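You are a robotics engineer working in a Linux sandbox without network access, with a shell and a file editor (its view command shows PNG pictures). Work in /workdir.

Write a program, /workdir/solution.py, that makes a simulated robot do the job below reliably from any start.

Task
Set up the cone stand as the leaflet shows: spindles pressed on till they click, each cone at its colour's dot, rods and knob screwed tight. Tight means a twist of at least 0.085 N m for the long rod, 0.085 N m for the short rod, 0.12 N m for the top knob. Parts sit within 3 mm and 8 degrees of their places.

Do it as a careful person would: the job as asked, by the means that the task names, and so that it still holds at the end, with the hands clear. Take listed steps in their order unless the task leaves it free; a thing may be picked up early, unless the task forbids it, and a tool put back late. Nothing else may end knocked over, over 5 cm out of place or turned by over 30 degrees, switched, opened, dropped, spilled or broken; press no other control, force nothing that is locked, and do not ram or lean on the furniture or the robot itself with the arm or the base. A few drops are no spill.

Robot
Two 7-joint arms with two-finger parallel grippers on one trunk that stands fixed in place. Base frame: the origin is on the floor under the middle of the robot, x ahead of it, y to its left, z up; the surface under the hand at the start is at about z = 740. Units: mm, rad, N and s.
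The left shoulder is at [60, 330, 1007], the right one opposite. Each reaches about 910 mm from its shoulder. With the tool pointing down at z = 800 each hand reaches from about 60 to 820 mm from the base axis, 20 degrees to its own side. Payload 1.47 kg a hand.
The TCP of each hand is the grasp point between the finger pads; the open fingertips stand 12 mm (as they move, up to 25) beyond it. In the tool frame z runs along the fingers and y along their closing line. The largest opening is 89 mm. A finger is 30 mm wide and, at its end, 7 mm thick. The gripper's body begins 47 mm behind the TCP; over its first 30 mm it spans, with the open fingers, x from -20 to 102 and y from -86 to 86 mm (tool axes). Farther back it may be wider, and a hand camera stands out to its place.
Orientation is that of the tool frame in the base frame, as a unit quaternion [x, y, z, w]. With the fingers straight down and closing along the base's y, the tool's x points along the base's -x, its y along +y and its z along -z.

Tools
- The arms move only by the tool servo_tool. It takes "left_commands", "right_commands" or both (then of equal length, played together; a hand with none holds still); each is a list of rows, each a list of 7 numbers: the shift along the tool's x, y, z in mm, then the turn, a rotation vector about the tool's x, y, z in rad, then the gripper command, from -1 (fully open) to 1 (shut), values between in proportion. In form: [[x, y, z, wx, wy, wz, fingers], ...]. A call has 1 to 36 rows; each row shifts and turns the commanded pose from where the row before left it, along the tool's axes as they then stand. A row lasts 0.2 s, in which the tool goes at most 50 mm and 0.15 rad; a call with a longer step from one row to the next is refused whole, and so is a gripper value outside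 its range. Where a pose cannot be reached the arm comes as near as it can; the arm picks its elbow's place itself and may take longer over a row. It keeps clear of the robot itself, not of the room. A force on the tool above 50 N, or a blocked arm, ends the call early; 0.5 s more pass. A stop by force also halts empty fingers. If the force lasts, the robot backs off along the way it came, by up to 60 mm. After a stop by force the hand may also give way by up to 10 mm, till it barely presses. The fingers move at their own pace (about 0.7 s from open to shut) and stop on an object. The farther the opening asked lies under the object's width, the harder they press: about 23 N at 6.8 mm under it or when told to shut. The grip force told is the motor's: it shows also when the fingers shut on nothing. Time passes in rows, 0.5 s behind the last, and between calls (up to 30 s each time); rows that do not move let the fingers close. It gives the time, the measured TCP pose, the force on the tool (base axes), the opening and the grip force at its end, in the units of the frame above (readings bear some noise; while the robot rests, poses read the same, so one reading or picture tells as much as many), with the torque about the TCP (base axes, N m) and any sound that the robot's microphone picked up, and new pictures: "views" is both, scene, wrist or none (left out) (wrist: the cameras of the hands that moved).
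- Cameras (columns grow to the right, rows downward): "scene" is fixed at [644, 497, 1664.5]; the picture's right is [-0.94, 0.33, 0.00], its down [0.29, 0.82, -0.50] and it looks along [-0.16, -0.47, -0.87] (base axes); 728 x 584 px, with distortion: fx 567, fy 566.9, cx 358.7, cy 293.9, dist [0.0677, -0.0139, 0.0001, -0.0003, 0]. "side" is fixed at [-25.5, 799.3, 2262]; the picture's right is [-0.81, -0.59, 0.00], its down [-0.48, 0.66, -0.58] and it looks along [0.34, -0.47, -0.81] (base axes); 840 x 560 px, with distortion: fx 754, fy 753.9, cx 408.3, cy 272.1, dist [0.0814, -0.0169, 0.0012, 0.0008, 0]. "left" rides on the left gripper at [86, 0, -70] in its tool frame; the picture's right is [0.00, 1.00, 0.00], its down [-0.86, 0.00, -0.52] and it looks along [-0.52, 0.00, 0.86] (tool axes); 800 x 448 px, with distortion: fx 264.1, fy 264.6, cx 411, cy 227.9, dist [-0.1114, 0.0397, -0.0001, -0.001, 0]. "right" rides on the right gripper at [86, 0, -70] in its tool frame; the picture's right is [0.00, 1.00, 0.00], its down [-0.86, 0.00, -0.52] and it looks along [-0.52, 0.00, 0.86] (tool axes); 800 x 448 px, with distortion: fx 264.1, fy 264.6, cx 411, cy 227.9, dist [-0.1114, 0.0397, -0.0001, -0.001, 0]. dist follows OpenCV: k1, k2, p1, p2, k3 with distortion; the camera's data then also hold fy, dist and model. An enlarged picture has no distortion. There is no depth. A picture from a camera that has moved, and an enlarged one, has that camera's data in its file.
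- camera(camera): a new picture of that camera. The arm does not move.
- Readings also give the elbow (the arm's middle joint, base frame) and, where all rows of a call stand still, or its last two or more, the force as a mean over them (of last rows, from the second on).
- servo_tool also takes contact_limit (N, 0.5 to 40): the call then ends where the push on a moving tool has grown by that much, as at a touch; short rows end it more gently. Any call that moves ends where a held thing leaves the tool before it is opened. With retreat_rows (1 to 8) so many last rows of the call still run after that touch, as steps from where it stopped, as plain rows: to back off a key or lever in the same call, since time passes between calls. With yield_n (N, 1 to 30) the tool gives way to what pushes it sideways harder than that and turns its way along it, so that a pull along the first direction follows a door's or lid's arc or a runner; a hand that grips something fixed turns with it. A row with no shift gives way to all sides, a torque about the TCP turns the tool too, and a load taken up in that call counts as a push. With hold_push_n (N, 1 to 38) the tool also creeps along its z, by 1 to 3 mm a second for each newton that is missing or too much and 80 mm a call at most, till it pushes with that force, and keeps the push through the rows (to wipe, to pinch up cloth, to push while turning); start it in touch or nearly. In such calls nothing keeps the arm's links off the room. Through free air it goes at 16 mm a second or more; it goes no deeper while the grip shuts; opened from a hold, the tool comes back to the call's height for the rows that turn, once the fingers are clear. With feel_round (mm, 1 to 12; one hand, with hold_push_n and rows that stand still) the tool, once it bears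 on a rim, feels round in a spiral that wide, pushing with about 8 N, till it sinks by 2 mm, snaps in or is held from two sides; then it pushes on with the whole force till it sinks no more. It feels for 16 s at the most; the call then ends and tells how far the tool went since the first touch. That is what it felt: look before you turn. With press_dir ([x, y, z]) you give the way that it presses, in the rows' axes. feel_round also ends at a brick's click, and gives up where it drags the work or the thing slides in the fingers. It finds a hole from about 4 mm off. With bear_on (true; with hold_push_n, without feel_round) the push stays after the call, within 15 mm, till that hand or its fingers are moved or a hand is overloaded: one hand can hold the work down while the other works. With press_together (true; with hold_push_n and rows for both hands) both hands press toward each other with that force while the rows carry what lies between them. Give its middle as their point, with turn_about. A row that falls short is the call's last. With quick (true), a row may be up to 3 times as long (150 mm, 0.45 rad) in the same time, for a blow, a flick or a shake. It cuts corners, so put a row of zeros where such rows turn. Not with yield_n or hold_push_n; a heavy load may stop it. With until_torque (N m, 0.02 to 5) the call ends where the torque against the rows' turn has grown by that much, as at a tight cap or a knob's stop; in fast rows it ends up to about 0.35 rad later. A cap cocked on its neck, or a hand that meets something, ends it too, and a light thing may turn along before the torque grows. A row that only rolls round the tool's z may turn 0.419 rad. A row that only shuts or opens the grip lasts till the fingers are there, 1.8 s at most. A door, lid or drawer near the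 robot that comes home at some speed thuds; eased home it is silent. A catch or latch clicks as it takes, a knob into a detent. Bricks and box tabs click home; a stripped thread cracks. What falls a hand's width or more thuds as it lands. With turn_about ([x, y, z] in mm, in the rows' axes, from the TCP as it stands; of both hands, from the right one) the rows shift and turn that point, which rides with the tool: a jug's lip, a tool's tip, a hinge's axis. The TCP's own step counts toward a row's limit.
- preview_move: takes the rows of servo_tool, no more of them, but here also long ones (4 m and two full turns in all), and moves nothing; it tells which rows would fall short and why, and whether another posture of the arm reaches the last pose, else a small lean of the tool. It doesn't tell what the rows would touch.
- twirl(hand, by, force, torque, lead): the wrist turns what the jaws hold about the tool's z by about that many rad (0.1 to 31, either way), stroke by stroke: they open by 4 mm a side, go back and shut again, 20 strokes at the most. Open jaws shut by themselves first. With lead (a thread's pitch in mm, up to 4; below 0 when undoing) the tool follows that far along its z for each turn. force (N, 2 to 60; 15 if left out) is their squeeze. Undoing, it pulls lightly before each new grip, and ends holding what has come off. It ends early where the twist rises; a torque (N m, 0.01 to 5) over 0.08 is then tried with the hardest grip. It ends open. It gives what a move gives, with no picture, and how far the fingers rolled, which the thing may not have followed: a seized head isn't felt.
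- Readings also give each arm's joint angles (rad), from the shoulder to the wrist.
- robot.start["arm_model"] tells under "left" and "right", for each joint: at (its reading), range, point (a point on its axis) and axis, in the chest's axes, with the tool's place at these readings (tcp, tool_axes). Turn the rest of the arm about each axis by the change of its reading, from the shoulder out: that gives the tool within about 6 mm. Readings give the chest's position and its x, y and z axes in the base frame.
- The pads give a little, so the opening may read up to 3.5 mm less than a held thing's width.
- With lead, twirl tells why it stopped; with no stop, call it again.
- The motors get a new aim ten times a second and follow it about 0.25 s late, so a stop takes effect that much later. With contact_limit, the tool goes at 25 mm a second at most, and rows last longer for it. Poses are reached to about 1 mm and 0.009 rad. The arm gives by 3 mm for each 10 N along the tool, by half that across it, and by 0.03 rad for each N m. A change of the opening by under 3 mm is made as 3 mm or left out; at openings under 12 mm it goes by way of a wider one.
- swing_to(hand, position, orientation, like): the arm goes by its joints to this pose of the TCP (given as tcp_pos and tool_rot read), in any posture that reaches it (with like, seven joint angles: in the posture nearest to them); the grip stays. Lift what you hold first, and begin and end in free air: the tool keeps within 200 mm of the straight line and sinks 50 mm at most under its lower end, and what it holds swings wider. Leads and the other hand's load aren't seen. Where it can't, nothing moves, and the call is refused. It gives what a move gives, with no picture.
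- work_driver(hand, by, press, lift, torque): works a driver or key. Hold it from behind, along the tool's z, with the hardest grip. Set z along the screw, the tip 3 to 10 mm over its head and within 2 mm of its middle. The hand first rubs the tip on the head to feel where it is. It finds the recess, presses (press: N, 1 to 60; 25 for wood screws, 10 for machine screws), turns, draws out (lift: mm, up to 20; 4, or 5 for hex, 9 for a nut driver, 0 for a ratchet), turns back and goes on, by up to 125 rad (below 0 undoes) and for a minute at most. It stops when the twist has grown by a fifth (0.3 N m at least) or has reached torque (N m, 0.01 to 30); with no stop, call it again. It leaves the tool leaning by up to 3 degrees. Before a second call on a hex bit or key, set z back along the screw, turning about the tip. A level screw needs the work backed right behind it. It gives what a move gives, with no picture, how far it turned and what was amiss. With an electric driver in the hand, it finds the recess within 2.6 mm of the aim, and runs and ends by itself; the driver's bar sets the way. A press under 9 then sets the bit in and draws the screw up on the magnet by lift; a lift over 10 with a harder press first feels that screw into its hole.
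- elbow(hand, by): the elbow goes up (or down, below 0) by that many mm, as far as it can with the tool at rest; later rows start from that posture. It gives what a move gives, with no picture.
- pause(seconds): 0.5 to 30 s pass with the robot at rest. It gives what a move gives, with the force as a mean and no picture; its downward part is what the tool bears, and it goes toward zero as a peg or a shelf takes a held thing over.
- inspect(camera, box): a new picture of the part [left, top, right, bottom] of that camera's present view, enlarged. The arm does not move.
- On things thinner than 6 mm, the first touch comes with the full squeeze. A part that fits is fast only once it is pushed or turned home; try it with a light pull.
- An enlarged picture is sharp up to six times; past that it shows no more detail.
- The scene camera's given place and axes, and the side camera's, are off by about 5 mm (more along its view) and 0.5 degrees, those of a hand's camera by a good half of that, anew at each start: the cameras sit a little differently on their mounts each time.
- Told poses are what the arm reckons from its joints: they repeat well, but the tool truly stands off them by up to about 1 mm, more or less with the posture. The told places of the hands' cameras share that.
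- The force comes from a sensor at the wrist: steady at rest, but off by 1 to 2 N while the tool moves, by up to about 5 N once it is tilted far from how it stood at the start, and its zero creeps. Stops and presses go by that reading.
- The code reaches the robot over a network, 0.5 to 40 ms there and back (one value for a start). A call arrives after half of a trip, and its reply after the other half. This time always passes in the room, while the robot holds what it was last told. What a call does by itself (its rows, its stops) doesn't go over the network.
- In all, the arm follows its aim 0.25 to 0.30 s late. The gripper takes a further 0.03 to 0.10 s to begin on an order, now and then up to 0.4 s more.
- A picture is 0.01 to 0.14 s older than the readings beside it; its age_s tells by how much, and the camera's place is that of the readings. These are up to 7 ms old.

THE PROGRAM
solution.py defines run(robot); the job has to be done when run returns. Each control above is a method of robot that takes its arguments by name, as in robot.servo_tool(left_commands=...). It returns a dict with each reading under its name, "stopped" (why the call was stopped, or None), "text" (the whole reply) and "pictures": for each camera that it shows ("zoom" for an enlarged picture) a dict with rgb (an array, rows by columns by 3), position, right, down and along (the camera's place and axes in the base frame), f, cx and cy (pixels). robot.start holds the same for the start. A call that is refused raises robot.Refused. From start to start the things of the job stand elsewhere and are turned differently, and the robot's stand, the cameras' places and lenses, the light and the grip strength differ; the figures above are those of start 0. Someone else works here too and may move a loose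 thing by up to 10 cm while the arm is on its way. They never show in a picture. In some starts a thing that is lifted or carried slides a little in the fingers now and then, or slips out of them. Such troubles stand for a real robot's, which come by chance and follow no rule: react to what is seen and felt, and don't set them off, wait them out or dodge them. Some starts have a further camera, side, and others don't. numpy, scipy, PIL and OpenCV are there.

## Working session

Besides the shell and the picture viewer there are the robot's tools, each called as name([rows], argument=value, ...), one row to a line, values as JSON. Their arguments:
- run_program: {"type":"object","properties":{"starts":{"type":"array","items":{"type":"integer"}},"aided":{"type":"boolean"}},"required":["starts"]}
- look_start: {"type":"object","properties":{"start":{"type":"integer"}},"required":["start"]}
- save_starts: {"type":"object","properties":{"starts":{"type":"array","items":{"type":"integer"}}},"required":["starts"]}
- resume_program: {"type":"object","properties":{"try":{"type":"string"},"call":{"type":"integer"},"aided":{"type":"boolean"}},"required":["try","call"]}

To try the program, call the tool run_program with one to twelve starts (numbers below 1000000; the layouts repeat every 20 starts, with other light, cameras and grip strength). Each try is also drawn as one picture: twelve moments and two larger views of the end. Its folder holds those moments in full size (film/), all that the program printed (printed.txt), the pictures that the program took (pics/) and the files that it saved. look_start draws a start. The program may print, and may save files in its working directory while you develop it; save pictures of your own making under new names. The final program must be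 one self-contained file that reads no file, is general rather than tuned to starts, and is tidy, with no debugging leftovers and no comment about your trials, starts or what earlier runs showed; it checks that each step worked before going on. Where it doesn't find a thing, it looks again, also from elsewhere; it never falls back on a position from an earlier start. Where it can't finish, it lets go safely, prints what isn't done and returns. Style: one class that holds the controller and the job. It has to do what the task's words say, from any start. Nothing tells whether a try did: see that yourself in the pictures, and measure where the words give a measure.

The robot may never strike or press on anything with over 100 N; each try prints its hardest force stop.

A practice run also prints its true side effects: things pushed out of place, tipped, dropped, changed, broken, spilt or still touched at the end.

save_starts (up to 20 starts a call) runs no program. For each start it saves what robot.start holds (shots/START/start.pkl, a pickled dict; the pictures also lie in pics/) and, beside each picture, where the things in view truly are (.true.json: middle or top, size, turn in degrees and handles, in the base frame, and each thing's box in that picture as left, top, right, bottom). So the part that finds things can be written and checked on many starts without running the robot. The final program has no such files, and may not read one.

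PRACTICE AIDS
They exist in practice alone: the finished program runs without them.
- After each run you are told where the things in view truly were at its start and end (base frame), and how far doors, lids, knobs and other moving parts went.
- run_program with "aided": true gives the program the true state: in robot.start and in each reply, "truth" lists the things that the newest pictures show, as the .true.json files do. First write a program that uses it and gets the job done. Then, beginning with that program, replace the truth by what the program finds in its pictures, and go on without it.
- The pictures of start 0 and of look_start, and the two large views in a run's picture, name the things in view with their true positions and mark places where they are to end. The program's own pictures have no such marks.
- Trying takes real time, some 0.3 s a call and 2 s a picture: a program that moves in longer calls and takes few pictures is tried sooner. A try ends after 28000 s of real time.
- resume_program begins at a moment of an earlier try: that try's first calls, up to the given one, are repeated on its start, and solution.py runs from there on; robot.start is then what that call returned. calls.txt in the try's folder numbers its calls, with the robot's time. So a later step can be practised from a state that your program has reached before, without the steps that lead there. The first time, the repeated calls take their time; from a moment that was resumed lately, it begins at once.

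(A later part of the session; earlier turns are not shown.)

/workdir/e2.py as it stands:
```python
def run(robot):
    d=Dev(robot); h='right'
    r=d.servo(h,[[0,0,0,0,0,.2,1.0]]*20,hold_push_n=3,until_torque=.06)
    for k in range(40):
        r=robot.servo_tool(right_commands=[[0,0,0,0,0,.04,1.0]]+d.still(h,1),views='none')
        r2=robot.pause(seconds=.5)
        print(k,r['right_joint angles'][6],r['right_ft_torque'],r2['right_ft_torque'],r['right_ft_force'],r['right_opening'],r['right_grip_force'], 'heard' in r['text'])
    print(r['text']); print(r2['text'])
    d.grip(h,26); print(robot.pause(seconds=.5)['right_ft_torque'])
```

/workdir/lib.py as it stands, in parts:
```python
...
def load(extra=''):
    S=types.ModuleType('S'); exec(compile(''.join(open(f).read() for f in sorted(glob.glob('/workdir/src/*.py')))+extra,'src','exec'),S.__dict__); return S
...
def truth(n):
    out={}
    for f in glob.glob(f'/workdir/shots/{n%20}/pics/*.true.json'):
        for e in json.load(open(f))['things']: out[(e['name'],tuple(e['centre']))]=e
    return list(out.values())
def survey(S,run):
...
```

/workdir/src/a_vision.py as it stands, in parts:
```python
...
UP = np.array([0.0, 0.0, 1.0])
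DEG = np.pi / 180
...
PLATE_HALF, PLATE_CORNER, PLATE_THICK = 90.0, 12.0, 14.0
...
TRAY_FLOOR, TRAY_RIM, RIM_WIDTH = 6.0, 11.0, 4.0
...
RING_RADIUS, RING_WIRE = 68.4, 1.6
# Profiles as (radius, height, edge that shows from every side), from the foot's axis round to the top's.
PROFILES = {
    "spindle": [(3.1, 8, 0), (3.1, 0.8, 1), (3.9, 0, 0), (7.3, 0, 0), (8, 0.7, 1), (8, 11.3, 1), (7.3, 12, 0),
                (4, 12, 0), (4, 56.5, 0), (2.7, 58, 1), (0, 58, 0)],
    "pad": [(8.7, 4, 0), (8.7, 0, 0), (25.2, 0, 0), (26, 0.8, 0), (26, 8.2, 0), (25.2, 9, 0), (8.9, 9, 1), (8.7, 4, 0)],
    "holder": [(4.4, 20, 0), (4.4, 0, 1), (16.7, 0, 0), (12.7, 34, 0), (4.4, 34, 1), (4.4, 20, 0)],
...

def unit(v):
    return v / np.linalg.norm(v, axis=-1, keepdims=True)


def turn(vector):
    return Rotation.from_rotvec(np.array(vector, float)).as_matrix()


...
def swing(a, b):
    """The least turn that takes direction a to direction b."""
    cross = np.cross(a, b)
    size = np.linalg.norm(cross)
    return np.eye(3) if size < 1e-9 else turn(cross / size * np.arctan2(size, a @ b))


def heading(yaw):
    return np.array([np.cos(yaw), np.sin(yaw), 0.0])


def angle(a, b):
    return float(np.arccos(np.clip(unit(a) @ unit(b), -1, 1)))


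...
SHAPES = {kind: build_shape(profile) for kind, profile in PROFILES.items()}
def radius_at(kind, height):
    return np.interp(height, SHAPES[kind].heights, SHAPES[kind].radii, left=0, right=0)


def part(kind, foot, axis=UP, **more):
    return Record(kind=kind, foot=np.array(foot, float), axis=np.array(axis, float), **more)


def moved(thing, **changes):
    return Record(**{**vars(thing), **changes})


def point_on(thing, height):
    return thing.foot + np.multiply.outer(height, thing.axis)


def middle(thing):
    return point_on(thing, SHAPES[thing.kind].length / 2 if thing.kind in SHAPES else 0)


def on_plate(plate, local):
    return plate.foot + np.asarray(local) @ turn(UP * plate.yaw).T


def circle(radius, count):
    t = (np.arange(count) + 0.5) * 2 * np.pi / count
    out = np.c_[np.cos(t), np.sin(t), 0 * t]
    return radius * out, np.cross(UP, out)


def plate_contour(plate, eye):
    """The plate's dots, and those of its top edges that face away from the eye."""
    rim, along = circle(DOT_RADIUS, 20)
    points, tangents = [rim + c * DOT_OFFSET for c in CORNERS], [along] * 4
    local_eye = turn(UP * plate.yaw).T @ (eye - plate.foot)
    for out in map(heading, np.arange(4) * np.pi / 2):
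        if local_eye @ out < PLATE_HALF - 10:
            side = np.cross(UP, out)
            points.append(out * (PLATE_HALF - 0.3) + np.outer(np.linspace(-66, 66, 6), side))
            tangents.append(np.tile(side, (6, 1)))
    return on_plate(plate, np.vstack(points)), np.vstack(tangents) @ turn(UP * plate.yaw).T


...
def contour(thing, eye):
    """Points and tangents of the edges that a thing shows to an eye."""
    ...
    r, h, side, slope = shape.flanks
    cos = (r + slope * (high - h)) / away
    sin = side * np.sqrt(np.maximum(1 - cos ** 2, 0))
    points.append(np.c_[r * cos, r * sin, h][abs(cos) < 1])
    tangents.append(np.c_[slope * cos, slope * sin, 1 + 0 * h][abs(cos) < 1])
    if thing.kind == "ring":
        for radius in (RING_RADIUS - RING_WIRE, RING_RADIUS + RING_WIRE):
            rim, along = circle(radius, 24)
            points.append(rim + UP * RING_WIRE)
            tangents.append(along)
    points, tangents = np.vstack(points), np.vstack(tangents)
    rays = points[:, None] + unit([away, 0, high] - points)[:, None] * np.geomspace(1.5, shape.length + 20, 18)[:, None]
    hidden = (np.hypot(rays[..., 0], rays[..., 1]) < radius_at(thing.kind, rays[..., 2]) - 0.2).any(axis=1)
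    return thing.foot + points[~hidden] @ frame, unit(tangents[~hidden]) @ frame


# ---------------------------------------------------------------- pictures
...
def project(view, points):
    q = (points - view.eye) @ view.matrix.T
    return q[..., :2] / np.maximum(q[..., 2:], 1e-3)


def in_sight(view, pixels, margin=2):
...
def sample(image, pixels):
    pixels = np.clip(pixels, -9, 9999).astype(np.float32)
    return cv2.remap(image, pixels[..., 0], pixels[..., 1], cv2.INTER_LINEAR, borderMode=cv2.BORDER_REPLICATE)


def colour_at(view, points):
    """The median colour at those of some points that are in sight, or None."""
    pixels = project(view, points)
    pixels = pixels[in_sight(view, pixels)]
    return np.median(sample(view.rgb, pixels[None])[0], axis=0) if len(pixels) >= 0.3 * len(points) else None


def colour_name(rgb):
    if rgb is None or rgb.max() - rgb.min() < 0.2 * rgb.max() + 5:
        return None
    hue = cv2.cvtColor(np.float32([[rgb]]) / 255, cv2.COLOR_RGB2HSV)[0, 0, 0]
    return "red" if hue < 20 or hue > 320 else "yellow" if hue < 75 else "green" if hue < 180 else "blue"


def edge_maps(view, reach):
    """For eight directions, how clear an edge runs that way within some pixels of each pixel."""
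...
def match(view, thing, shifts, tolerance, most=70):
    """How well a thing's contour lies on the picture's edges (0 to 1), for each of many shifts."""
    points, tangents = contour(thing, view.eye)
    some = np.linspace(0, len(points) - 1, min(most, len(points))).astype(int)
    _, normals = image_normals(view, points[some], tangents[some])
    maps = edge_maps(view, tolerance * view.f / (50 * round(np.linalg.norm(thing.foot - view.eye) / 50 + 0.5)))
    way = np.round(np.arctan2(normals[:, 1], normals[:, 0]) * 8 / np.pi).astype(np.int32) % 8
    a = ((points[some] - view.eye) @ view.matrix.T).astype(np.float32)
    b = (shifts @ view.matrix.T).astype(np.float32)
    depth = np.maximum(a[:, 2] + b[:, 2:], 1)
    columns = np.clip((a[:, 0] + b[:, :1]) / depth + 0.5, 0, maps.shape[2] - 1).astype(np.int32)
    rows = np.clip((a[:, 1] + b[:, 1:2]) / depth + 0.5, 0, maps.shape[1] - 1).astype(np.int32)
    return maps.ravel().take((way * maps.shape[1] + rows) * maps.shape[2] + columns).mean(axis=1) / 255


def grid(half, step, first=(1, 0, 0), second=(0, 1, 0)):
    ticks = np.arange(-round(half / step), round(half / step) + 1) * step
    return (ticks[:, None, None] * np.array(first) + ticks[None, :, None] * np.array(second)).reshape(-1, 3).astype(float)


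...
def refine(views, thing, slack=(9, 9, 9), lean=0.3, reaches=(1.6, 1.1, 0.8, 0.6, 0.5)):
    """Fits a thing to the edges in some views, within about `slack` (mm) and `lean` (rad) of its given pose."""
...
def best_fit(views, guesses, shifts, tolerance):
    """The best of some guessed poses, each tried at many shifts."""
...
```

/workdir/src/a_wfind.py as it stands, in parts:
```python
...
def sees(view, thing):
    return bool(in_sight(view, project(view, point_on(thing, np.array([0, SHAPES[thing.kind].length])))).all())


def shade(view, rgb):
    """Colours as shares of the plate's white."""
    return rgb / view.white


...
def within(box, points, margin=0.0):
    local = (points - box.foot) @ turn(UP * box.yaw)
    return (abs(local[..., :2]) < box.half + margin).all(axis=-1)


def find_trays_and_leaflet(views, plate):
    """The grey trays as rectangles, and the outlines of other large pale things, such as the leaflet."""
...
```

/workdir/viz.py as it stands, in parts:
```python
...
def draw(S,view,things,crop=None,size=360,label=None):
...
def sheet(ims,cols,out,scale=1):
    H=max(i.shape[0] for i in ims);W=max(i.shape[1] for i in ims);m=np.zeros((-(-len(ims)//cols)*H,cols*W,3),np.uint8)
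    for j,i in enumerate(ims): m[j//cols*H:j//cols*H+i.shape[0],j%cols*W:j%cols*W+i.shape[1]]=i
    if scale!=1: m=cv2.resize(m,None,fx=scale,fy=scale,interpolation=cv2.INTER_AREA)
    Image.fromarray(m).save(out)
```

```bash
cd /workdir && sed -i 's/^TRAY_HALVES = .*/TRAY_HALVES = ((115.5, 153.5), (135.5, 153.5))/; s/^TRAY_FLOOR, TRAY_RIM, RIM_WIDTH = .*/TRAY_FLOOR, TRAY_RIM, RIM_WIDTH = 6.0, 10.5, 4.0/' src/a_vision.py && cat >> src/a_wfind.py <<'E'


def resting_poses(kind, unusual):
    """The ways that a part can rest on a level top, each with its middle over the origin."""
    shape = SHAPES[kind]
    poses = [] if unusual else [part(kind, np.zeros(3))]
    if unusual and kind in ("holder", "knob", "ring", "cone"):
        poses.append(part(kind, UP * shape.length, -UP))
    if kind in LYING_SLOPE and unusual == (kind != "spindle"):
        slope = LYING_SLOPE[kind] * DEG
        height = (shape.radii * np.cos(slope) - shape.heights * np.sin(slope)).max()
        for yaw in np.arange(0, 360, 10 if shape.length > 40 else 20) * DEG:
            poses.append(part(kind, UP * height - heading(yaw) * np.cos(slope) * shape.length / 2,
                              heading(yaw) * np.cos(slope) + UP * np.sin(slope)))
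    return poses


def skin(thing, eye):
    """Points on the side of a part that faces an eye."""
    if thing.kind == "pad":
        return thing.foot + thing.axis * 9 + circle(18, 16)[0]
    heights = np.linspace(0.15, 0.75, 12) * SHAPES[thing.kind].length
    toward = eye - thing.foot
    toward = unit(toward - (toward @ thing.axis) * thing.axis + 1e-6)
    return np.vstack([point_on(thing, heights) + np.outer(radius_at(thing.kind, heights), turn(thing.axis * a) @ toward)
                      for a in (-0.5, 0, 0.5)])


def looks_right(view, thing):
    """Whether the colour inside a part's contour suits its kind."""
    rgb = colour_at(view, skin(thing, view.eye))
    if rgb is None:
        return False
    colour = shade(view, rgb)
    tint = np.ptp(colour) / (colour.max() + 0.1)
    if thing.kind == "cone":
        return tint > 0.4
    low, high = LIGHTNESS[thing.kind]
    return tint < 0.45 and low < colour.mean() < high


def rating(views, thing, tolerance=0.7):
    """How well a part fits the views that show it: by its edges, marked down where its colour is wrong."""
    scores = [match(view, thing, np.zeros((1, 3)), tolerance + np.linalg.norm(thing.foot - view.eye) / view.f / 2, 200)[0]
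              * (1 if looks_right(view, thing) else 0.6) for view in views if sees(view, thing)]
    scores = np.sort(scores)[len(scores) // 4:]
    return float(np.mean(scores)) * (1 if len(scores) > 1 or len(views) == 1 else 0.7) if len(scores) else 0.0


def busy(view, points):
    """How much edge there is near some points' places in a picture; 1 out of sight."""
    if "busy" not in view.edges:
        view.edges["busy"] = cv2.blur(edge_maps(view, 2).max(axis=0), (21, 21))
    pixels = project(view, points)
    return np.where(in_sight(view, pixels, 8), sample(view.edges["busy"], pixels[None])[0] / 255, 1.0)


def candidates(views, poses, cells, most):
    """The best places for a part in some poses, among cells of floor points."""
    fits = []
    for points in cells:
        centre = points.mean(axis=0)
        near = [view for view in views if sees(view, moved(poses[0], foot=poses[0].foot + centre))]
        near = sorted(near, key=lambda view: np.linalg.norm(view.eye - centre))[:3]
        if len(near) < min(2, len(views)):
            continue
        if poses[0].kind == "spindle":
            points = points[np.min([busy(view, points + middle(poses[0])) for view in near], axis=0) > 0.15]
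        for pose in poses if len(points) else ():
            guess = moved(pose, foot=pose.foot + centre)
            scores = np.mean([match(view, guess, points - centre, 2.2, 48) for view in near], axis=0)
            for _ in range(2):
                best = scores.argmax()
                fits.append(moved(pose, foot=pose.foot + points[best], score=scores[best]))
                scores = scores * (np.linalg.norm(points - points[best], axis=1) > 15)
    chosen = []
    for fit in sorted(fits, key=lambda fit: -fit.score):
        if len(chosen) < most and all(np.linalg.norm(middle(fit) - middle(other)) > 10 or fit.axis @ other.axis < 0.5
                                      for other in chosen):
            chosen.append(fit)
    return chosen


def settle(views, thing, half=3.0):
    """A part's pose fitted closely to some views, with its rating."""
    near = [view for view in views if sees(view, thing)]
    if not near:
        return moved(thing, score=0.0)
    centre = middle(thing)
    if abs(thing.axis[2]) > 0.9:
        thing = refine(near, best_fit(near, [thing], grid(half, 0.75), 0.8), slack=(3, 3, 0.4), lean=0.003)
    else:
        side = unit(np.cross(UP, thing.axis))
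        spins = [turn(UP * a * DEG) @ turn(side * b * DEG) for a in (-6, -3, 0, 3, 6) for b in (-5, 0, 5)]
        guesses = [moved(thing, foot=centre + spin @ (thing.foot - centre), axis=spin @ thing.axis) for spin in spins]
        shifts = np.vstack([grid(half, 1) + UP * z for z in (-2, 0, 2, 4)])
        thing = refine(near, best_fit(near, guesses, shifts, 0.9), slack=(3, 3, 2), lean=0.1)
    return moved(thing, score=rating(views, thing))
E
python3 - <<'E'
s=open('/workdir/src/a_vision.py').read()
s=s.replace('''

def unit(v):''','''LYING_SLOPE = {"spindle": -2, "holder": -7, "long rod": 0, "short rod": 0, "cone": -5, "knob": 33}
LIGHTNESS = {"spindle": (0.15, 1.5), "pad": (0, 0.45), "holder": (0.4, 2), "long rod": (0.15, 1.5), "short rod": (0, 0.4),
             "ring": (0.3, 2), "knob": (0, 0.4)}


def unit(v):''',1)
open('/workdir/src/a_vision.py','w').write(s)
E
cat > t10.py <<'E'
import lib,viz,sys,pickle,glob,time,cv2,numpy as np
S=lib.load()
N={'cone':4,'ring':1,'pad':4,'holder':4,'short rod':1,'knob':1,'long rod':1,'spindle':4}
for run in sorted(glob.glob('runs/01[67]*'))[int(sys.argv[1])::2]:
    V,p,tr=lib.survey(S,run[5:]); trays,oth=S.find_trays_and_leaflet(V,p); print(run)
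    cells=[]
    for c in S.grid(600,75):
        if abs(c[0])<320:
            P=p.foot+c+S.grid(36,3)-S.UP*14
            for t in trays: P[S.within(t,P),2]+=6
            cells.append(P)
    for k,n in N.items():
        t=time.time(); C=S.candidates(V,S.resting_poses(k,False),cells,3*n+5); t1=time.time()
        F=sorted([S.settle(V,c) for c in C],key=lambda f:-f.score); G=[]
        for f in F:
            if all(np.linalg.norm(S.middle(f)-S.middle(g))>12 for g in G): G.append(f)
        T=[e for e in tr if k in e['name'].split()[-1]]
        err=[min(np.linalg.norm((S.middle(g)-e['centre'])[:2]) for g in G[:n]) for e in T]
        print(f'  {k:9s} {t1-t:.1f}+{time.time()-t1:.1f}',np.round([g.score for g in G[:n]],2),np.round([g.score for g in G[n:n+2]],2),'err',np.round(err,1), G[0].foot if not T else '')
E
(OMP_NUM_THREADS=1 python3 t10.py 0 > o0.txt 2>&1 & OMP_NUM_THREADS=1 python3 t10.py 1 > o1.txt 2>&1; wait); cat o0.txt o1.txt | cut -c1-120
```

```text
runs/016_start0
  cone      0.9+0.7 [0.97 0.96 0.93 0.56] [0.33 0.31] err [0.4 0.6 0.1 0.1] 
  ring      0.5+0.4 [0.93] [0.36 0.36] err [0.2] 
  pad       0.3+0.5 [0.95 0.95 0.92 0.89] [0.35 0.34] err [1.2 0.8 0.7 0.6] 
  holder    0.3+0.5 [0.9  0.88 0.84 0.8 ] [0.41 0.39] err [1.1 0.3 0.3 0.9] 
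  short rod 0.3+0.2 [0.84] [0.24 0.24] err [] [ 392.25 -236.94  745.8 ]
  knob      0.4+0.3 [0.77] [0.42 0.4 ] err [] [ 434.68 -261.08  745.89]
  long rod  0.3+0.2 [0.68] [0.4  0.34] err [] [ 471.78 -227.69  745.82]
  spindle   5.9+0.9 [0.76 0.65 0.63 0.61] [0.6  0.53] err [0.8 0.5] 
runs/016_start2
  cone      0.6+0.5 [0.97 0.96 0.95 0.71] [0.33 0.31] err [1.1 0.5 0.5 0.8] 
  ring      0.4+0.4 [0.94] [0.38 0.35] err [0.9] 
  pad       0.3+0.5 [0.94 0.93 0.91 0.86] [0.4  0.39] err [0.5 0.4 0.5 0.5] 
  holder    0.3+0.4 [0.87 0.87 0.86 0.75] [0.4  0.36] err [0.3 0.1 1.2 0.5] 
  short rod 0.3+0.2 [0.88] [0.29 0.24] err [] [ 432.3  -200.29  746.19]
  knob      0.4+0.2 [0.8] [0.46 0.29] err [] [ 455.88 -281.45  746.31]
  long rod  0.2+0.2 [0.61] [0.59 0.4 ] err [] [ 512.4  -199.78  745.9 ]
  spindle   5.2+0.8 [0.76 0.69 0.66 0.58] [0.54 0.5 ] err [0.3 0.8] 
runs/016_start4
  cone      0.5+0.5 [0.97 0.97 0.97 0.54] [0.31 0.26] err [0.8 0.7 1.1 0.9] 
  ring      0.4+0.4 [0.93] [0.37 0.36] err [0.3] 
  pad       0.3+0.5 [0.91 0.91 0.91 0.9 ] [0.4  0.37] err [0.6 0.6 0.6 0.6] 
  holder    0.3+0.5 [0.9  0.89 0.81 0.79] [0.36 0.31] err [0.3 0.3 0.4 0.7] 
  short rod 0.3+0.2 [0.84] [0.42 0.29] err [] [ 319.05 -110.46  745.82]
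  knob      0.3+0.3 [0.79] [0.43 0.34] err [] [ 358.37 -174.07  745.9 ]
  long rod  0.2+0.2 [0.67] [0.51 0.5 ] err [] [ 399.47 -111.12  745.86]
  spindle   5.4+1.0 [0.81 0.69 0.69 0.66] [0.61 0.55] err [0.6 1.7] 
runs/016_start6
  cone      0.6+0.5 [0.95 0.93 0.84 0.54] [0.3  0.26] err [0.4 0.9 0.3 1.1] 
  ring      0.4+0.4 [0.93] [0.37 0.36] err [0.1] 
  pad       0.4+0.8 [0.96 0.94 0.89 0.88] [0.42 0.36] err [1.6 1.3 0.8 0.4] 
  holder    0.5+0.7 [0.85 0.83 0.8  0.79] [0.39 0.34] err [1.4 0.9 0.7 0.2] 
  short rod 0.4+0.3 [0.83] [0.29 0.25] err [] [ 415.52 -204.87  746.22]
  knob      0.5+0.4 [0.79] [0.58 0.29] err [] [ 456.88 -266.28  746.16]
  long rod  0.3+0.2 [0.67] [0.47 0.43] err [] [ 496.19 -202.62  746.05]
  spindle   5.1+0.9 [0.73 0.7  0.67 0.67] [0.57 0.54] err [0.8 1.1] 
runs/016_start8
  cone      0.6+0.5 [0.96 0.95 0.94 0.51] [0.28 0.28] err [0.5 0.7 0.6 0.6] 
  ring      0.4+0.4 [0.94] [0.4  0.36] err [0.3] 
  pad       0.3+0.5 [0.92 0.91 0.9  0.9 ] [0.32 0.3 ] err [1.2 0.7 1.2 0.6] 
  holder    0.3+0.6 [0.91 0.89 0.86 0.85] [0.39 0.34] err [0.8 0.2 0.3 0.6] 
  short rod 0.3+0.2 [0.83] [0.27 0.24] err [] [ 417.14 -331.21  746.1 ]
  knob      0.3+0.3 [0.73] [0.4  0.33] err [] [ 397.64 -387.89  746.16]
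  long rod  0.2+0.2 [0.65] [0.45 0.42] err [] [ 496.83 -322.25  746.38]
  spindle   5.4+1.2 [0.79 0.77 0.73 0.73] [0.56 0.53] err [1.2 0.6] 
runs/017_start10
  cone      0.7+0.7 [0.97 0.96 0.92 0.53] [0.31 0.25] err [1.3 1.1 0.5 1.9] 
  ring      0.4+0.5 [0.93] [0.38 0.35] err [1.1] 
  pad       0.4+0.6 [0.9  0.89 0.88 0.88] [0.4  0.26] err [1.9 1.1 1.5 1.1] 
  holder    0.3+0.5 [0.89 0.87 0.85 0.77] [0.38 0.36] err [1.3 1.5 0.9 1.1] 
  short rod 0.2+0.2 [0.81] [0.29 0.23] err [] [ 344.85 -168.59  745.27]
  knob      0.3+0.3 [0.83] [0.41 0.31] err [] [ 381.26 -233.77  745.5 ]
  long rod  0.3+0.2 [0.67] [0.42 0.36] err [] [ 424.71 -172.7   745.59]
  spindle   5.1+1.1 [0.65 0.65 0.62 0.61] [0.53 0.52] err [1.6 2.9] 
runs/016_start12
  cone      0.6+0.5 [0.96 0.96 0.94 0.55] [0.31 0.27] err [2.  1.9 1.  2. ] 
  ring      0.3+0.4 [0.95] [0.39 0.38] err [1.5] 
  pad       0.3+0.5 [0.91 0.9  0.89 0.88] [0.39 0.27] err [1.7 1.4 1.3 1.3] 
  holder    0.3+0.5 [0.92 0.87 0.85 0.84] [0.44 0.39] err [0.9 0.7 1.6 1.1] 
  short rod 0.2+0.2 [0.84] [0.28 0.25] err [] [ 479.31 -257.43  746.29]
  knob      0.3+0.3 [0.79] [0.53 0.29] err [] [ 516.69 -321.55  746.44]
  long rod  0.2+0.2 [0.66] [0.45 0.4 ] err [] [ 559.57 -260.18  746.21]
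  spindle   5.1+1.0 [0.79 0.72 0.7  0.65] [0.54 0.51] err [0.9 0.9] 
runs/016_start3
  cone      0.6+0.5 [0.98 0.98 0.97 0.56] [0.32 0.29] err [0.6 1.3 1.4 1.2] 
  ring      0.3+0.4 [0.95] [0.36 0.35] err [1.1] 
  pad       0.3+0.5 [0.95 0.94 0.92 0.91] [0.31 0.3 ] err [0.6 0.6 0.7 1.1] 
  holder    0.3+0.5 [0.92 0.88 0.87 0.81] [0.33 0.31] err [1.  1.  0.9 1.3] 
  short rod 0.3+0.2 [0.86] [0.3  0.24] err [] [414.09 -82.62 745.85]
  knob      0.3+0.3 [0.79] [0.4 0.3] err [] [ 467.48 -150.31  745.98]
  long rod  0.2+0.2 [0.73] [0.54 0.47] err [] [493.14 -93.11 745.85]
  spindle   4.9+1.0 [0.79 0.75 0.73 0.63] [0.58 0.56] err [1.2 0.5] 
runs/016_start5
  cone      0.5+0.5 [0.97 0.97 0.96 0.54] [0.27 0.25] err [0.9 0.6 0.9 0.7] 
  ring      0.3+0.3 [0.93] [0.35 0.35] err [1.1] 
  pad       0.3+0.4 [0.92 0.88 0.88 0.85] [0.35 0.31] err [1.8 1.7 2.  1.5] 
  holder    0.3+0.4 [0.9  0.84 0.81 0.78] [0.41 0.34] err [1.6 1.2 2.5 1.5] 
  short rod 0.3+0.2 [0.84] [0.33 0.3 ] err [] [ 332.45 -150.51  746.2 ]
  knob      0.3+0.3 [0.78] [0.41 0.32] err [] [ 361.31 -237.06  745.88]
  long rod  0.2+0.1 [0.66] [0.49 0.44] err [] [ 412.33 -150.64  746.04]
  spindle   5.5+1.0 [0.83 0.8  0.69 0.65] [0.57 0.57] err [1.5 2.5] 
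runs/016_start7
  cone      0.5+0.5 [0.96 0.94 0.94 0.52] [0.3  0.28] err [0.4 0.8 0.2 0.2] 
  ring      0.4+0.5 [0.95] [0.4  0.36] err [1.] 
  pad       0.4+0.5 [0.97 0.95 0.93 0.89] [0.42 0.33] err [1.7 0.9 0.9 0.9] 
  holder    0.3+0.6 [0.91 0.86 0.84 0.82] [0.33 0.32] err [1.3 1.3 0.3 0.9] 
  short rod 0.4+0.3 [0.89] [0.25 0.23] err [] [ 428.78 -297.28  747.02]
  knob      0.4+0.3 [0.79] [0.49 0.27] err [] [ 468.63 -360.36  747.18]
  long rod  0.2+0.2 [0.64] [0.59 0.41] err [] [ 508.65 -297.38  746.94]
  spindle   6.0+0.9 [0.81 0.78 0.73 0.7 ] [0.56 0.52] err [1.5 1.5] 
runs/016_start9
  cone      0.6+0.5 [0.93 0.9  0.86 0.68] [0.32 0.3 ] err [2.2 1.5 1.6 1.2] 
  ring      0.4+0.4 [0.92] [0.35 0.34] err [1.1] 
  pad       0.4+0.5 [0.87 0.86 0.85 0.84] [0.35 0.27] err [0.7 0.9 1.7 2. ] 
  holder    0.4+0.5 [0.82 0.81 0.77 0.74] [0.34 0.33] err [0.9 1.2 3.  0.5] 
  short rod 0.3+0.2 [0.79] [0.29 0.26] err [] [ 294.75 -175.68  745.83]
  knob      0.3+0.3 [0.79] [0.4  0.31] err [] [ 301.76 -220.18  746.23]
  long rod  0.2+0.2 [0.63] [0.46 0.41] err [] [ 374.95 -168.49  745.98]
  spindle   5.5+1.0 [0.69 0.67 0.6  0.59] [0.55 0.5 ] err [1.1 2.2] 
runs/017_start4
  cone      0.6+0.6 [0.98 0.97 0.96 0.71] [0.26 0.26] err [0.2 0.4 0.3 0.8] 
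  ring      0.4+0.4 [0.93] [0.37 0.37] err [0.4] 
  pad       0.3+0.5 [0.91 0.9  0.9  0.9 ] [0.34 0.27] err [0.1 0.1 0.2 0.4] 
  holder    0.3+0.5 [0.87 0.85 0.82 0.79] [0.32 0.27] err [0.4 0.2 0.1 0.3] 
  short rod 0.3+0.2 [0.83] [0.24 0.24] err [] [ 319.31 -110.25  746.06]
  knob      0.3+0.3 [0.81] [0.4  0.31] err [] [ 358.44 -173.86  746.07]
  long rod  0.2+0.2 [0.67] [0.46 0.45] err [] [ 399.45 -111.25  745.95]
  spindle   5.7+0.9 [0.8  0.64 0.64 0.6 ] [0.59 0.52] err [0.4 0.6] 
```

```bash
cd /workdir && cat t6.py | head -30; grep -n "" e2.py | head -40 | cut -c1-220; python3 - <<'E'
import lib
for n in range(20):
    print(n,[(e['name'].split()[-1],e['centre'],e['tilt']) for e in lib.truth(n) if e['tilt'] not in(0,90)], [(e['name'].split()[-1]) for e in lib.truth(n) if e['tilt']==90 and 'spindle' not in e['name']])
E
```

```text
import lib,viz,sys,pickle,glob,time,numpy as np
S=lib.load(); Z={h:np.zeros(6) for h in S.SIDES}
for run in sorted(glob.glob('runs/01[67]*')):
    run=run[5:]; V=lib.views(S,run,Z); tags,tr=pickle.load(open(f'runs/{run}/tags.pkl','rb')); t=time.time()
    b=[e for e in tr if 'base' in e['name']][0]
    p=S.search_plate(V[0],S.part('plate',[560,0,754],yaw=0),260,np.arange(-45,45,5)*S.DEG); s0=p.score; t1=time.time()-t
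    out={}; line=f'{run:12} {s0:.2f} {p.foot[:2]-b["centre"][:2]} {t1:.1f}s'
    for h in S.SIDES:
        fix,q,e=S.mounting_error([v for v,g in zip(V,tags) if g=='cal' and v.hand==h],p); out[h]=fix
        line+=f' | {fix[:3]} {fix[3:]*57.3} {q.foot-[*b["centre"][:2],754]} {e:.2f}'
    print(line,f'{time.time()-t:.1f}s'); pickle.dump((out,q.foot,q.yaw),open(f'runs/{run}/cal.pkl','wb'))
1:def run(robot):
2:    d=Dev(robot); h='right'
3:    r=d.servo(h,[[0,0,0,0,0,.2,1.0]]*20,hold_push_n=3,until_torque=.06)
4:    for k in range(40):
5:        r=robot.servo_tool(right_commands=[[0,0,0,0,0,.04,1.0]]+d.still(h,1),views='none')
6:        r2=robot.pause(seconds=.5)
7:        print(k,r['right_joint angles'][6],r['right_ft_torque'],r2['right_ft_torque'],r['right_ft_force'],r['right_opening'],r['right_grip_force'], 'heard' in r['text'])
8:    print(r['text']); print(r2['text'])
9:    d.grip(h,26); print(robot.pause(seconds=.5)['right_ft_torque'])
0 [('spindle', [635.0, 233.0, 753.0], 97)] []
1 [('spindle', [521.0, 375.0, 752.0], 95), ('spindle', [492.0, 322.0, 752.0], 95)] []
2 [] []
3 [('spindle', [555.0, 477.0, 752.0], 95), ('spindle', [614.0, 427.0, 752.0], 95)] []
4 [('spindle', [435.0, 372.0, 752.0], 95)] []
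5 [('spindle', [621.0, 298.0, 746.0], 95)] []
6 [('spindle', [574.0, 370.0, 752.0], 95), ('spindle', [590.0, 309.0, 752.0], 95)] []
7 [('spindle', [577.0, 209.0, 752.0], 95)] []
8 [('spindle', [613.0, 260.0, 752.0], 95), ('spindle', [514.0, 189.0, 752.0], 95)] []
9 [('spindle', [495.0, 419.0, 752.0], 95), ('spindle', [485.0, 372.0, 752.0], 95)] []
10 [('spindle', [691.0, 420.0, 746.0], 95), ('spindle', [670.0, 279.0, 746.0], 95)] []
11 [('spindle', [497.0, 255.0, 752.0], 95)] []
12 [('spindle', [741.0, 178.0, 746.0], 95)] []
13 [('spindle', [561.0, 361.0, 746.0], 95)] []
14 [('spindle', [623.0, 227.0, 746.0], 95)] []
15 [('spindle', [687.0, 369.0, 746.0], 95), ('spindle', [576.0, 273.0, 752.0], 95)] []
16 [('spindle', [629.0, 366.0, 746.0], 95), ('spindle', [631.0, 277.0, 746.0], 95)] []
17 [('spindle', [663.0, 407.0, 746.0], 95), ('spindle', [709.0, 360.0, 746.0], 95)] []
18 [('spindle', [595.0, 483.0, 746.0], 95), ('spindle', [478.0, 412.0, 752.0], 95)] []
19 [('spindle', [529.0, 264.0, 752.0], 95)] []
```

```bash
cd /workdir && df -h . | tail -1; du -sh runs; ls runs/017_start4 runs/017_start4/pics | head -24; cat runs/017_start4/pics/$(ls runs/017_start4/pics | grep zoom.json | head -1); head -5 runs/017_start4/calls.txt | cut -c1-200; grep -h -o "stopped[^.]*\.\|heard[^.]*" runs/*/printed.txt | sed 's/[0-9.]\+/N/g' | sort | uniq -c | sort -rn | head -20 | cut -c1-220
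```

```text
/dev/vda        252G  2.5G   79G   4% /
960M	runs
runs/017_start4:
cal.pkl
calls.txt
film
film.png
log.pkl
moves.txt
pics
printed.txt
solution.py
tags.pkl

runs/017_start4/pics:
000_left.json
000_left.png
000_right.json
000_right.png
000_scene.json
000_scene.png
000_side.json
000_side.png
004_zoom.json
004_zoom.png
006_zoom.json
{"position": [541.0, 39.3, 1129.8], "right": [0.0101, -0.9942, 0.1074], "down": [-0.9774, 0.0129, 0.2112], "along": [-0.2114, -0.1071, -0.9715], "f": 398.6, "cx": 398.5, "cy": 370.9, "age_s": 0.035}1 3.4 s swing_to
2 7.9 s swing_to
3 7.9 s inspect
4 11.7 s swing_to
5 11.8 s inspect
      1 heard: snap
```

```bash
cd /workdir && grep -h -E "^[0-9]+ (servo|swing|twirl|pause)" runs/*/printed.txt | sed -E 's/^.* rt [0-9.]+ ?//' | sed -E 's/-?[0-9.]+/N/g' | sort | uniq -c | sort -rn | head -14 | cut -c1-420; grep -h -B3 -A3 "snap" runs/*/printed.txt | cut -c1-250 | head -12
```

```text
    332 
      7 stopped in row N (right hand): the force on the tool changed by as much as was asked; the commanded pose now lies on the row's line, as far along as the tool got
      4 stopped in row N (right hand): the torque grew by the amount asked; the commanded pose is now the measured one
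      3 stopped in row N (left hand): the force on the tool changed by as much as was asked; the commanded pose now lies on the row's line, as far along as the tool got
      3 fingers rolled: N strokes: N stopped: the arm has no room for the strokes
      2 right hand out of reach, approached as far as the arm can: row N (row N: joint N at its end (N is at the shoulder); short by N mm and N rad)
      1 heard: snap
23 servo r [452.7, -78.2, 850.7] F [0.3, 0.3, 0.0] T [-0.04, 0.04, 0.0] o 7.5 28.0 t 60.2 rt 2.1
25 servo r [451.5, -78.7, 820.6] F [0.4, 0.1, -0.3] T [-0.02, 0.06, 0.0] o 7.5 27.7 t 61.6 rt 0.6
27 servo r [453.0, -78.8, 818.8] F [1.3, 0.2, 0.5] T [-0.02, 0.12, 0.0] o 7.5 28.0 t 63.1 rt 0.7 stopped in row 5 (right hand): the force on the tool changed by as much as was asked; the commanded pose now lies on the row's line, as far along as the 
29 servo r [453.3, -78.1, 807.6] F [-4.5, -1.3, 16.7] T [-0.14, 0.19, 0.0] o 7.5 28.4 t 65.3 rt 1.3 heard: snap
30 servo r [453.5, -78.4, 791.0] F [-9.7, -5.7, 31.0] T [-0.21, 0.33, -0.01] o 7.5 27.9 t 67.5 rt 1.5
```

```bash
cd /workdir && python3 - <<'E'
s=open('src/a_vision.py').read()
s=s.replace('''PROFILES = {
''','''PROFILES = {
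    "stud": [(9, 0, 0), (3, 0, 1), (3, 6.9, 0), (1.9, 8, 1), (0, 8, 0)],
    "centre stud": [(9, 0, 0), (3, 0, 1), (3, 8.9, 0), (1.9, 10, 1), (0, 10, 0)],
''')
s=s.replace('"spindle": -2,','"spindle": -4,')
s=s.replace('''def heading(yaw):''','''def frame_about(axis):
    """A turn that takes the upright to some direction."""
    return swing(UP, axis) if axis[2] > -0.9 else swing(-UP, axis) @ np.diag([1.0, -1, -1])


def heading(yaw):''')
s=s.replace('''def part(kind, foot, axis=UP, **more):
    return Record(kind=kind, foot=np.array(foot, float), axis=np.array(axis, float), **more)
''','''def part(kind, foot, axis=UP, **more):
    """A thing and its pose. `spoke` is the direction of one of the ring's spokes; `cover` lists what may hide it."""
    usual = {"spoke": np.zeros(3), "colour": None, "cover": (), "parts": (), "score": 0.0}
    return Record(kind=kind, foot=np.array(foot, float), axis=np.array(axis, float), **{**usual, **more})
''')
s=s.replace('''def point_on(thing, height):''','''def carried(thing, position, axes):
    """A thing given in a frame, seen from outside that frame."""
    return moved(thing, foot=position + axes @ thing.foot, axis=axes @ thing.axis, spoke=axes @ thing.spoke)


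def point_on(thing, height):''')
s=s.replace('''def circle(radius, count):''','''def parts_on(plate):
    return [carried(thing, plate.foot, turn(UP * plate.yaw)) for thing in plate.parts]


def distance_to(thing, points):
    """About how far some points are from a part; 0 inside it."""
    height = (points - thing.foot) @ thing.axis
    nearest = np.clip(height, 0.01, SHAPES[thing.kind].length - 0.01)
    outward = np.linalg.norm(points - point_on(thing, height), axis=-1) - radius_at(thing.kind, nearest)
    return np.hypot(np.maximum(outward, 0), height - nearest)


def unhidden(points, tangents, eye, things):
    """Those points of a contour that none of some parts hides from an eye."""
    for thing in things:
        rays = points[:, None] + unit(eye - points)[:, None] * np.arange(3, 180, 4.0)[:, None]
        shown = distance_to(thing, rays).min(axis=1) > 0.5
        points, tangents = points[shown], tangents[shown]
    return points, tangents


def circle(radius, count):''')
s=s.replace('''    """The plate's dots, and those of its top edges that face away from the eye."""''','''    """The plate's dots, those of its top edges that face away from the eye, and the cones on it."""''')
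s=s.replace('''    return on_plate(plate, np.vstack(points)), np.vstack(tangents) @ turn(UP * plate.yaw).T
''','''    cones = [thing for thing in parts_on(plate) if thing.kind == "cone"]
    flat = unhidden(on_plate(plate, np.vstack(points)), np.vstack(tangents) @ turn(UP * plate.yaw).T, eye, cones)
    return tuple(map(np.vstack, zip(flat, *[[column[::4] for column in contour(cone, eye)] for cone in cones])))
''')
s=s.replace('''            points.append(rim + UP * RING_WIRE)
            tangents.append(along)
''','''            points.append(rim + UP * RING_WIRE)
            tangents.append(along)
        for third in np.arange(3 if thing.spoke.any() else 0) * 2 * np.pi / 3:
            out = turn(UP * third) @ frame @ thing.spoke
            for side in np.cross(UP, out) * [[RING_WIRE], [-RING_WIRE]]:
                points.append(np.outer(np.linspace(20, 60, 8), out) + side + UP * RING_WIRE)
                tangents.append(np.tile(out, (8, 1)))
''')
s=s.replace('''    return thing.foot + points[~hidden] @ frame, unit(tangents[~hidden]) @ frame
''','''    return unhidden(thing.foot + points[~hidden] @ frame, unit(tangents[~hidden]) @ frame, eye, thing.cover)
''')
s=s.replace('''    points, tangents = contour(thing, view.eye)
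    some =''','''    points, tangents = contour(thing, view.eye)
    if len(points) < 8:
        return np.zeros(len(shifts))
    some =''')
open('src/a_vision.py','w').write(s)

s=open('src/a_wfind.py').read()
s=s.replace('''    if thing.kind == "cone":
        return tint > 0.4
    low, high = LIGHTNESS[thing.kind]
    return tint < 0.45 and low < colour.mean() < high
''','''    if thing.kind == "cone":
        return tint > 0.25
    low, high = LIGHTNESS.get(thing.kind, (0, 2))
    return tint < 0.33 and low < colour.mean() < high
''')
i=s.index('def settle(')
s=s[:i]+'''def settle(views, thing, level):
    """A part's pose fitted closely to some views, with its rating; `level` if it stands flat on a known floor."""
    near = [view for view in views if sees(view, thing)]
    if not near:
        return moved(thing, score=0.0)
    if level:
        thing = refine(near, best_fit(near, [thing], grid(4, 0.7), 0.8), slack=(3, 3, 0.2), lean=0.001)
    else:
        centre, frame = middle(thing), frame_about(thing.axis)
        spins = [turn(frame @ tilt) for tilt in grid(8 * DEG, 4 * DEG)]
        guesses = [moved(thing, foot=centre + spin @ (thing.foot - centre), axis=spin @ thing.axis) for spin in spins]
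        shifts = np.vstack([grid(4, 1) + UP * z for z in (-2, 0, 2, 4)])
        thing = refine(near, best_fit(near, guesses, shifts, 0.9), slack=(3, 3, 2), lean=0.1)
    score = rating(views, thing)
    if thing.kind == "cone":
        colours = [shade(view, rgb) for view in near for rgb in [colour_at(view, skin(thing, view.eye))] if rgb is not None]
        thing = moved(thing, colour=colour_name(200 * np.median(colours, axis=0)) if colours else None)
    if thing.kind == "ring":
        spokes = [moved(thing, spoke=frame_about(thing.axis) @ heading(a * DEG)) for a in np.arange(0, 120, 0.75)]
        thing = max(spokes, key=lambda ring: sum(match(view, ring, np.zeros((1, 3)), 0.6, 400)[0] for view in near[:3]))
    return moved(thing, score=score)


def overlap(a, b):
    heights = np.linspace(0.1, 0.9, 7) * SHAPES[a.kind].length
    return bool((distance_to(b, point_on(a, heights)) < 0.7 * radius_at(a.kind, heights)).any())


def floor_at(world, points):
    """The height of the table, a tray's floor or the plate under some points."""
    table = world.plate.foot[2] - PLATE_THICK
    heights = np.where(within(moved(world.plate, half=PLATE_HALF), points), table + PLATE_THICK, table)
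    for tray in world.trays:
        heights = np.where(within(tray, points, RIM_WIDTH / 2), table + TRAY_FLOOR, heights)
    return heights


def stands_level(world, thing):
    """Whether a part is upright, or upside down, with its whole foot on one floor."""
    reach = RING_RADIUS if thing.kind == "ring" else SHAPES[thing.kind].radius
    return abs(thing.axis[2]) > 0.95 and np.ptp(floor_at(world, thing.foot + circle(reach, 16)[0])) == 0


def floor_cells(world, centre, half):
    """The floor round some point as cells of closely spaced points, without what the leaflet covers."""
    cells = []
    for shift in grid(half, 75):
        points = centre + shift + grid(36, 3)
        points[:, 2] = floor_at(world, points)
        spot = tuple(map(float, points.mean(axis=0)[:2]))
        if abs(shift[0]) < 380 and all(cv2.pointPolygonTest(wall, spot, True) < 25 for wall in world.walls):
            cells.append(points)
    return cells


def find_parts(views, world, cells, wanted):
    """Up to the wanted number of loose parts of each kind; unusual poses are tried where some are missing or doubtful."""
    found = []
    for unusual in (False, True):
        for kind, count in wanted.items():
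            fits = [thing for thing in found if thing.kind == kind]
            poses = resting_poses(kind, unusual)
            if not poses or sum(fit.score > SURE[kind] for fit in fits) >= count:
                continue
            found = [thing for thing in found if thing.kind != kind]
            fits += [settle(views, guess, stands_level(world, guess)) for guess in candidates(views, poses, cells, 3 * count + 6)]
            for fit in sorted(fits, key=lambda fit: -fit.score):
                rivals = [thing for thing in found + parts_on(world.plate) if overlap(fit, thing) or overlap(thing, fit)]
                rivals += [thing for thing in world.mistaken if thing.kind == kind and overlap(fit, thing)]
                walled = any(cv2.pointPolygonTest(wall, tuple(map(float, middle(fit)[:2])), False) > 0 for wall in world.walls)
                beaten = [thing for thing in rivals if any(thing is other for other in found) and fit.score > thing.score + 0.1]
                if (fit.score > SURE[kind] - 0.15 and len(rivals) == len(beaten) and not walled
                        and sum(thing.kind == kind for thing in found) < count):
                    found = [thing for thing in found if not any(thing is other for other in beaten)] + [fit]
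    return found
'''
open('src/a_wfind.py','w').write(s)
s=open('src/a_vision.py').read()
s=s.replace('''

def unit(v):''','''SURE = {"cone": 0.7, "ring": 0.7, "pad": 0.7, "holder": 0.66, "short rod": 0.66, "knob": 0.68, "long rod": 0.58, "spindle": 0.58}


def unit(v):''',1)
open('src/a_vision.py','w').write(s)
E
cat > t10.py <<'E'
import lib,viz,sys,pickle,glob,time,cv2,numpy as np
S=lib.load()
N={'cone':4,'ring':1,'pad':4,'holder':4,'short rod':1,'knob':1,'long rod':1,'spindle':5}
for run in sorted(glob.glob('runs/01[67]*'))[int(sys.argv[1])::2]:
    V,p,tr=lib.survey(S,run[5:]); trays,oth=S.find_trays_and_leaflet(V,p); t=time.time()
    W=S.Record(plate=p,trays=trays,walls=oth,mistaken=[])
    F=S.find_parts(V,W,S.floor_cells(W,p.foot,600),N)
    print(run[5:],f'{time.time()-t:.0f}s',len(F),'min',{k[:5]:round(min([f.score for f in F if f.kind==k]+[9]),2) for k in N if k!='spindle'},'sp',np.round([f.score for f in F if f.kind=='spindle'],2),[f.colour[0] for f in F if f.kind=='cone'],[round(np.degrees(np.arctan2(f.spoke[1],f.spoke[0])),1) for f in F if f.kind=='ring'],[(f.kind,round(S.angle(f.axis,S.UP)*57.3,1)) for f in F if f.kind!='spindle' and f.axis[2]<.9999])
    pickle.dump(F,open(run+'/found.pkl','wb'))
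E
(OMP_NUM_THREADS=1 python3 t10.py 0 > o0.txt 2>&1 & OMP_NUM_THREADS=1 python3 t10.py 1 > o1.txt 2>&1; wait); cat o0.txt o1.txt | sed 's/np.float64//g' | cut -c1-330
```

```text
016_start0 16s 21 min {'cone': 0.93, 'ring': 0.92, 'pad': 0.89, 'holde': 0.8, 'short': 0.84, 'knob': 0.77, 'long ': 0.68} sp [0.75 0.65 0.62 0.62 0.59] ['b', 'y', 'r', 'g'] [(66.7)] []
016_start2 15s 21 min {'cone': 0.89, 'ring': 0.94, 'pad': 0.86, 'holde': 0.75, 'short': 0.87, 'knob': 0.8, 'long ': 0.61} sp [0.76 0.69 0.66 0.54 0.51] ['y', 'b', 'r', 'g'] [(60.0)] []
016_start4 17s 21 min {'cone': 0.9, 'ring': 0.93, 'pad': 0.9, 'holde': 0.8, 'short': 0.81, 'knob': 0.79, 'long ': 0.67} sp [0.81 0.71 0.69 0.63 0.55] ['y', 'b', 'r', 'g'] [(33.0)] []
016_start6 19s 21 min {'cone': 0.89, 'ring': 0.93, 'pad': 0.88, 'holde': 0.79, 'short': 0.82, 'knob': 0.79, 'long ': 0.66} sp [0.73 0.7  0.67 0.66 0.52] ['b', 'r', 'y', 'g'] [(111.0)] []
016_start8 24s 21 min {'cone': 0.85, 'ring': 0.93, 'pad': 0.9, 'holde': 0.85, 'short': 0.83, 'knob': 0.73, 'long ': 0.64} sp [0.79 0.77 0.73 0.73 0.48] ['y', 'r', 'b', 'g'] [(66.7)] []
017_start10 17s 21 min {'cone': 0.89, 'ring': 0.93, 'pad': 0.88, 'holde': 0.76, 'short': 0.81, 'knob': 0.82, 'long ': 0.67} sp [0.65 0.64 0.61 0.61 0.52] ['b', 'r', 'y', 'g'] [(56.2)] []
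016_start12 14s 21 min {'cone': 0.91, 'ring': 0.94, 'pad': 0.88, 'holde': 0.83, 'short': 0.83, 'knob': 0.78, 'long ': 0.66} sp [0.79 0.73 0.69 0.65 0.5 ] ['r', 'b', 'y', 'g'] [(58.5)] []
016_start3 15s 21 min {'cone': 0.93, 'ring': 0.95, 'pad': 0.91, 'holde': 0.81, 'short': 0.86, 'knob': 0.8, 'long ': 0.73} sp [0.76 0.75 0.74 0.62 0.52] ['b', 'r', 'y', 'g'] [(52.5)] []
016_start5 17s 21 min {'cone': 0.9, 'ring': 0.93, 'pad': 0.85, 'holde': 0.78, 'short': 0.84, 'knob': 0.78, 'long ': 0.65} sp [0.83 0.8  0.7  0.64 0.61] ['y', 'r', 'b', 'g'] [(111.0)] []
016_start7 17s 21 min {'cone': 0.87, 'ring': 0.95, 'pad': 0.89, 'holde': 0.81, 'short': 0.89, 'knob': 0.79, 'long ': 0.63} sp [0.8  0.79 0.73 0.7  0.5 ] ['r', 'y', 'b', 'g'] [(59.2)] []
016_start9 24s 21 min {'cone': 0.84, 'ring': 0.92, 'pad': 0.84, 'holde': 0.73, 'short': 0.79, 'knob': 0.79, 'long ': 0.61} sp [0.68 0.67 0.63 0.61 0.46] ['r', 'y', 'b', 'g'] [(64.5)] []
017_start4 19s 21 min {'cone': 0.89, 'ring': 0.93, 'pad': 0.9, 'holde': 0.79, 'short': 0.82, 'knob': 0.81, 'long ': 0.67} sp [0.79 0.69 0.64 0.63 0.5 ] ['b', 'y', 'r', 'g'] [(33.0)] []
```

```bash
cd /workdir && cat > t11.py <<'E'
import lib,viz,sys,pickle,numpy as np
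S=lib.load(); ims=[]
for run in ['016_start0','016_start2','016_start5','016_start9']:
    V,p,tr=lib.survey(S,run); F=[f for f in pickle.load(open(f'runs/{run}/found.pkl','rb')) if f.kind=='spindle']
    for f in F[1:]:
        near=sorted([v for v in V if S.sees(v,f)],key=lambda v:np.linalg.norm(v.eye-f.foot))
        for v in near[:2]: ims.append(viz.draw(S,v,[f],1.7,190,f'{f.score:.2f} {S.rating([v],f):.2f} z{f.foot[2]:.0f} {f.axis[2]:.2f}'))
viz.sheet(ims,8,'pics/a.png')
E
OMP_NUM_THREADS=1 python3 t11.py
```

```text
(no output)
```

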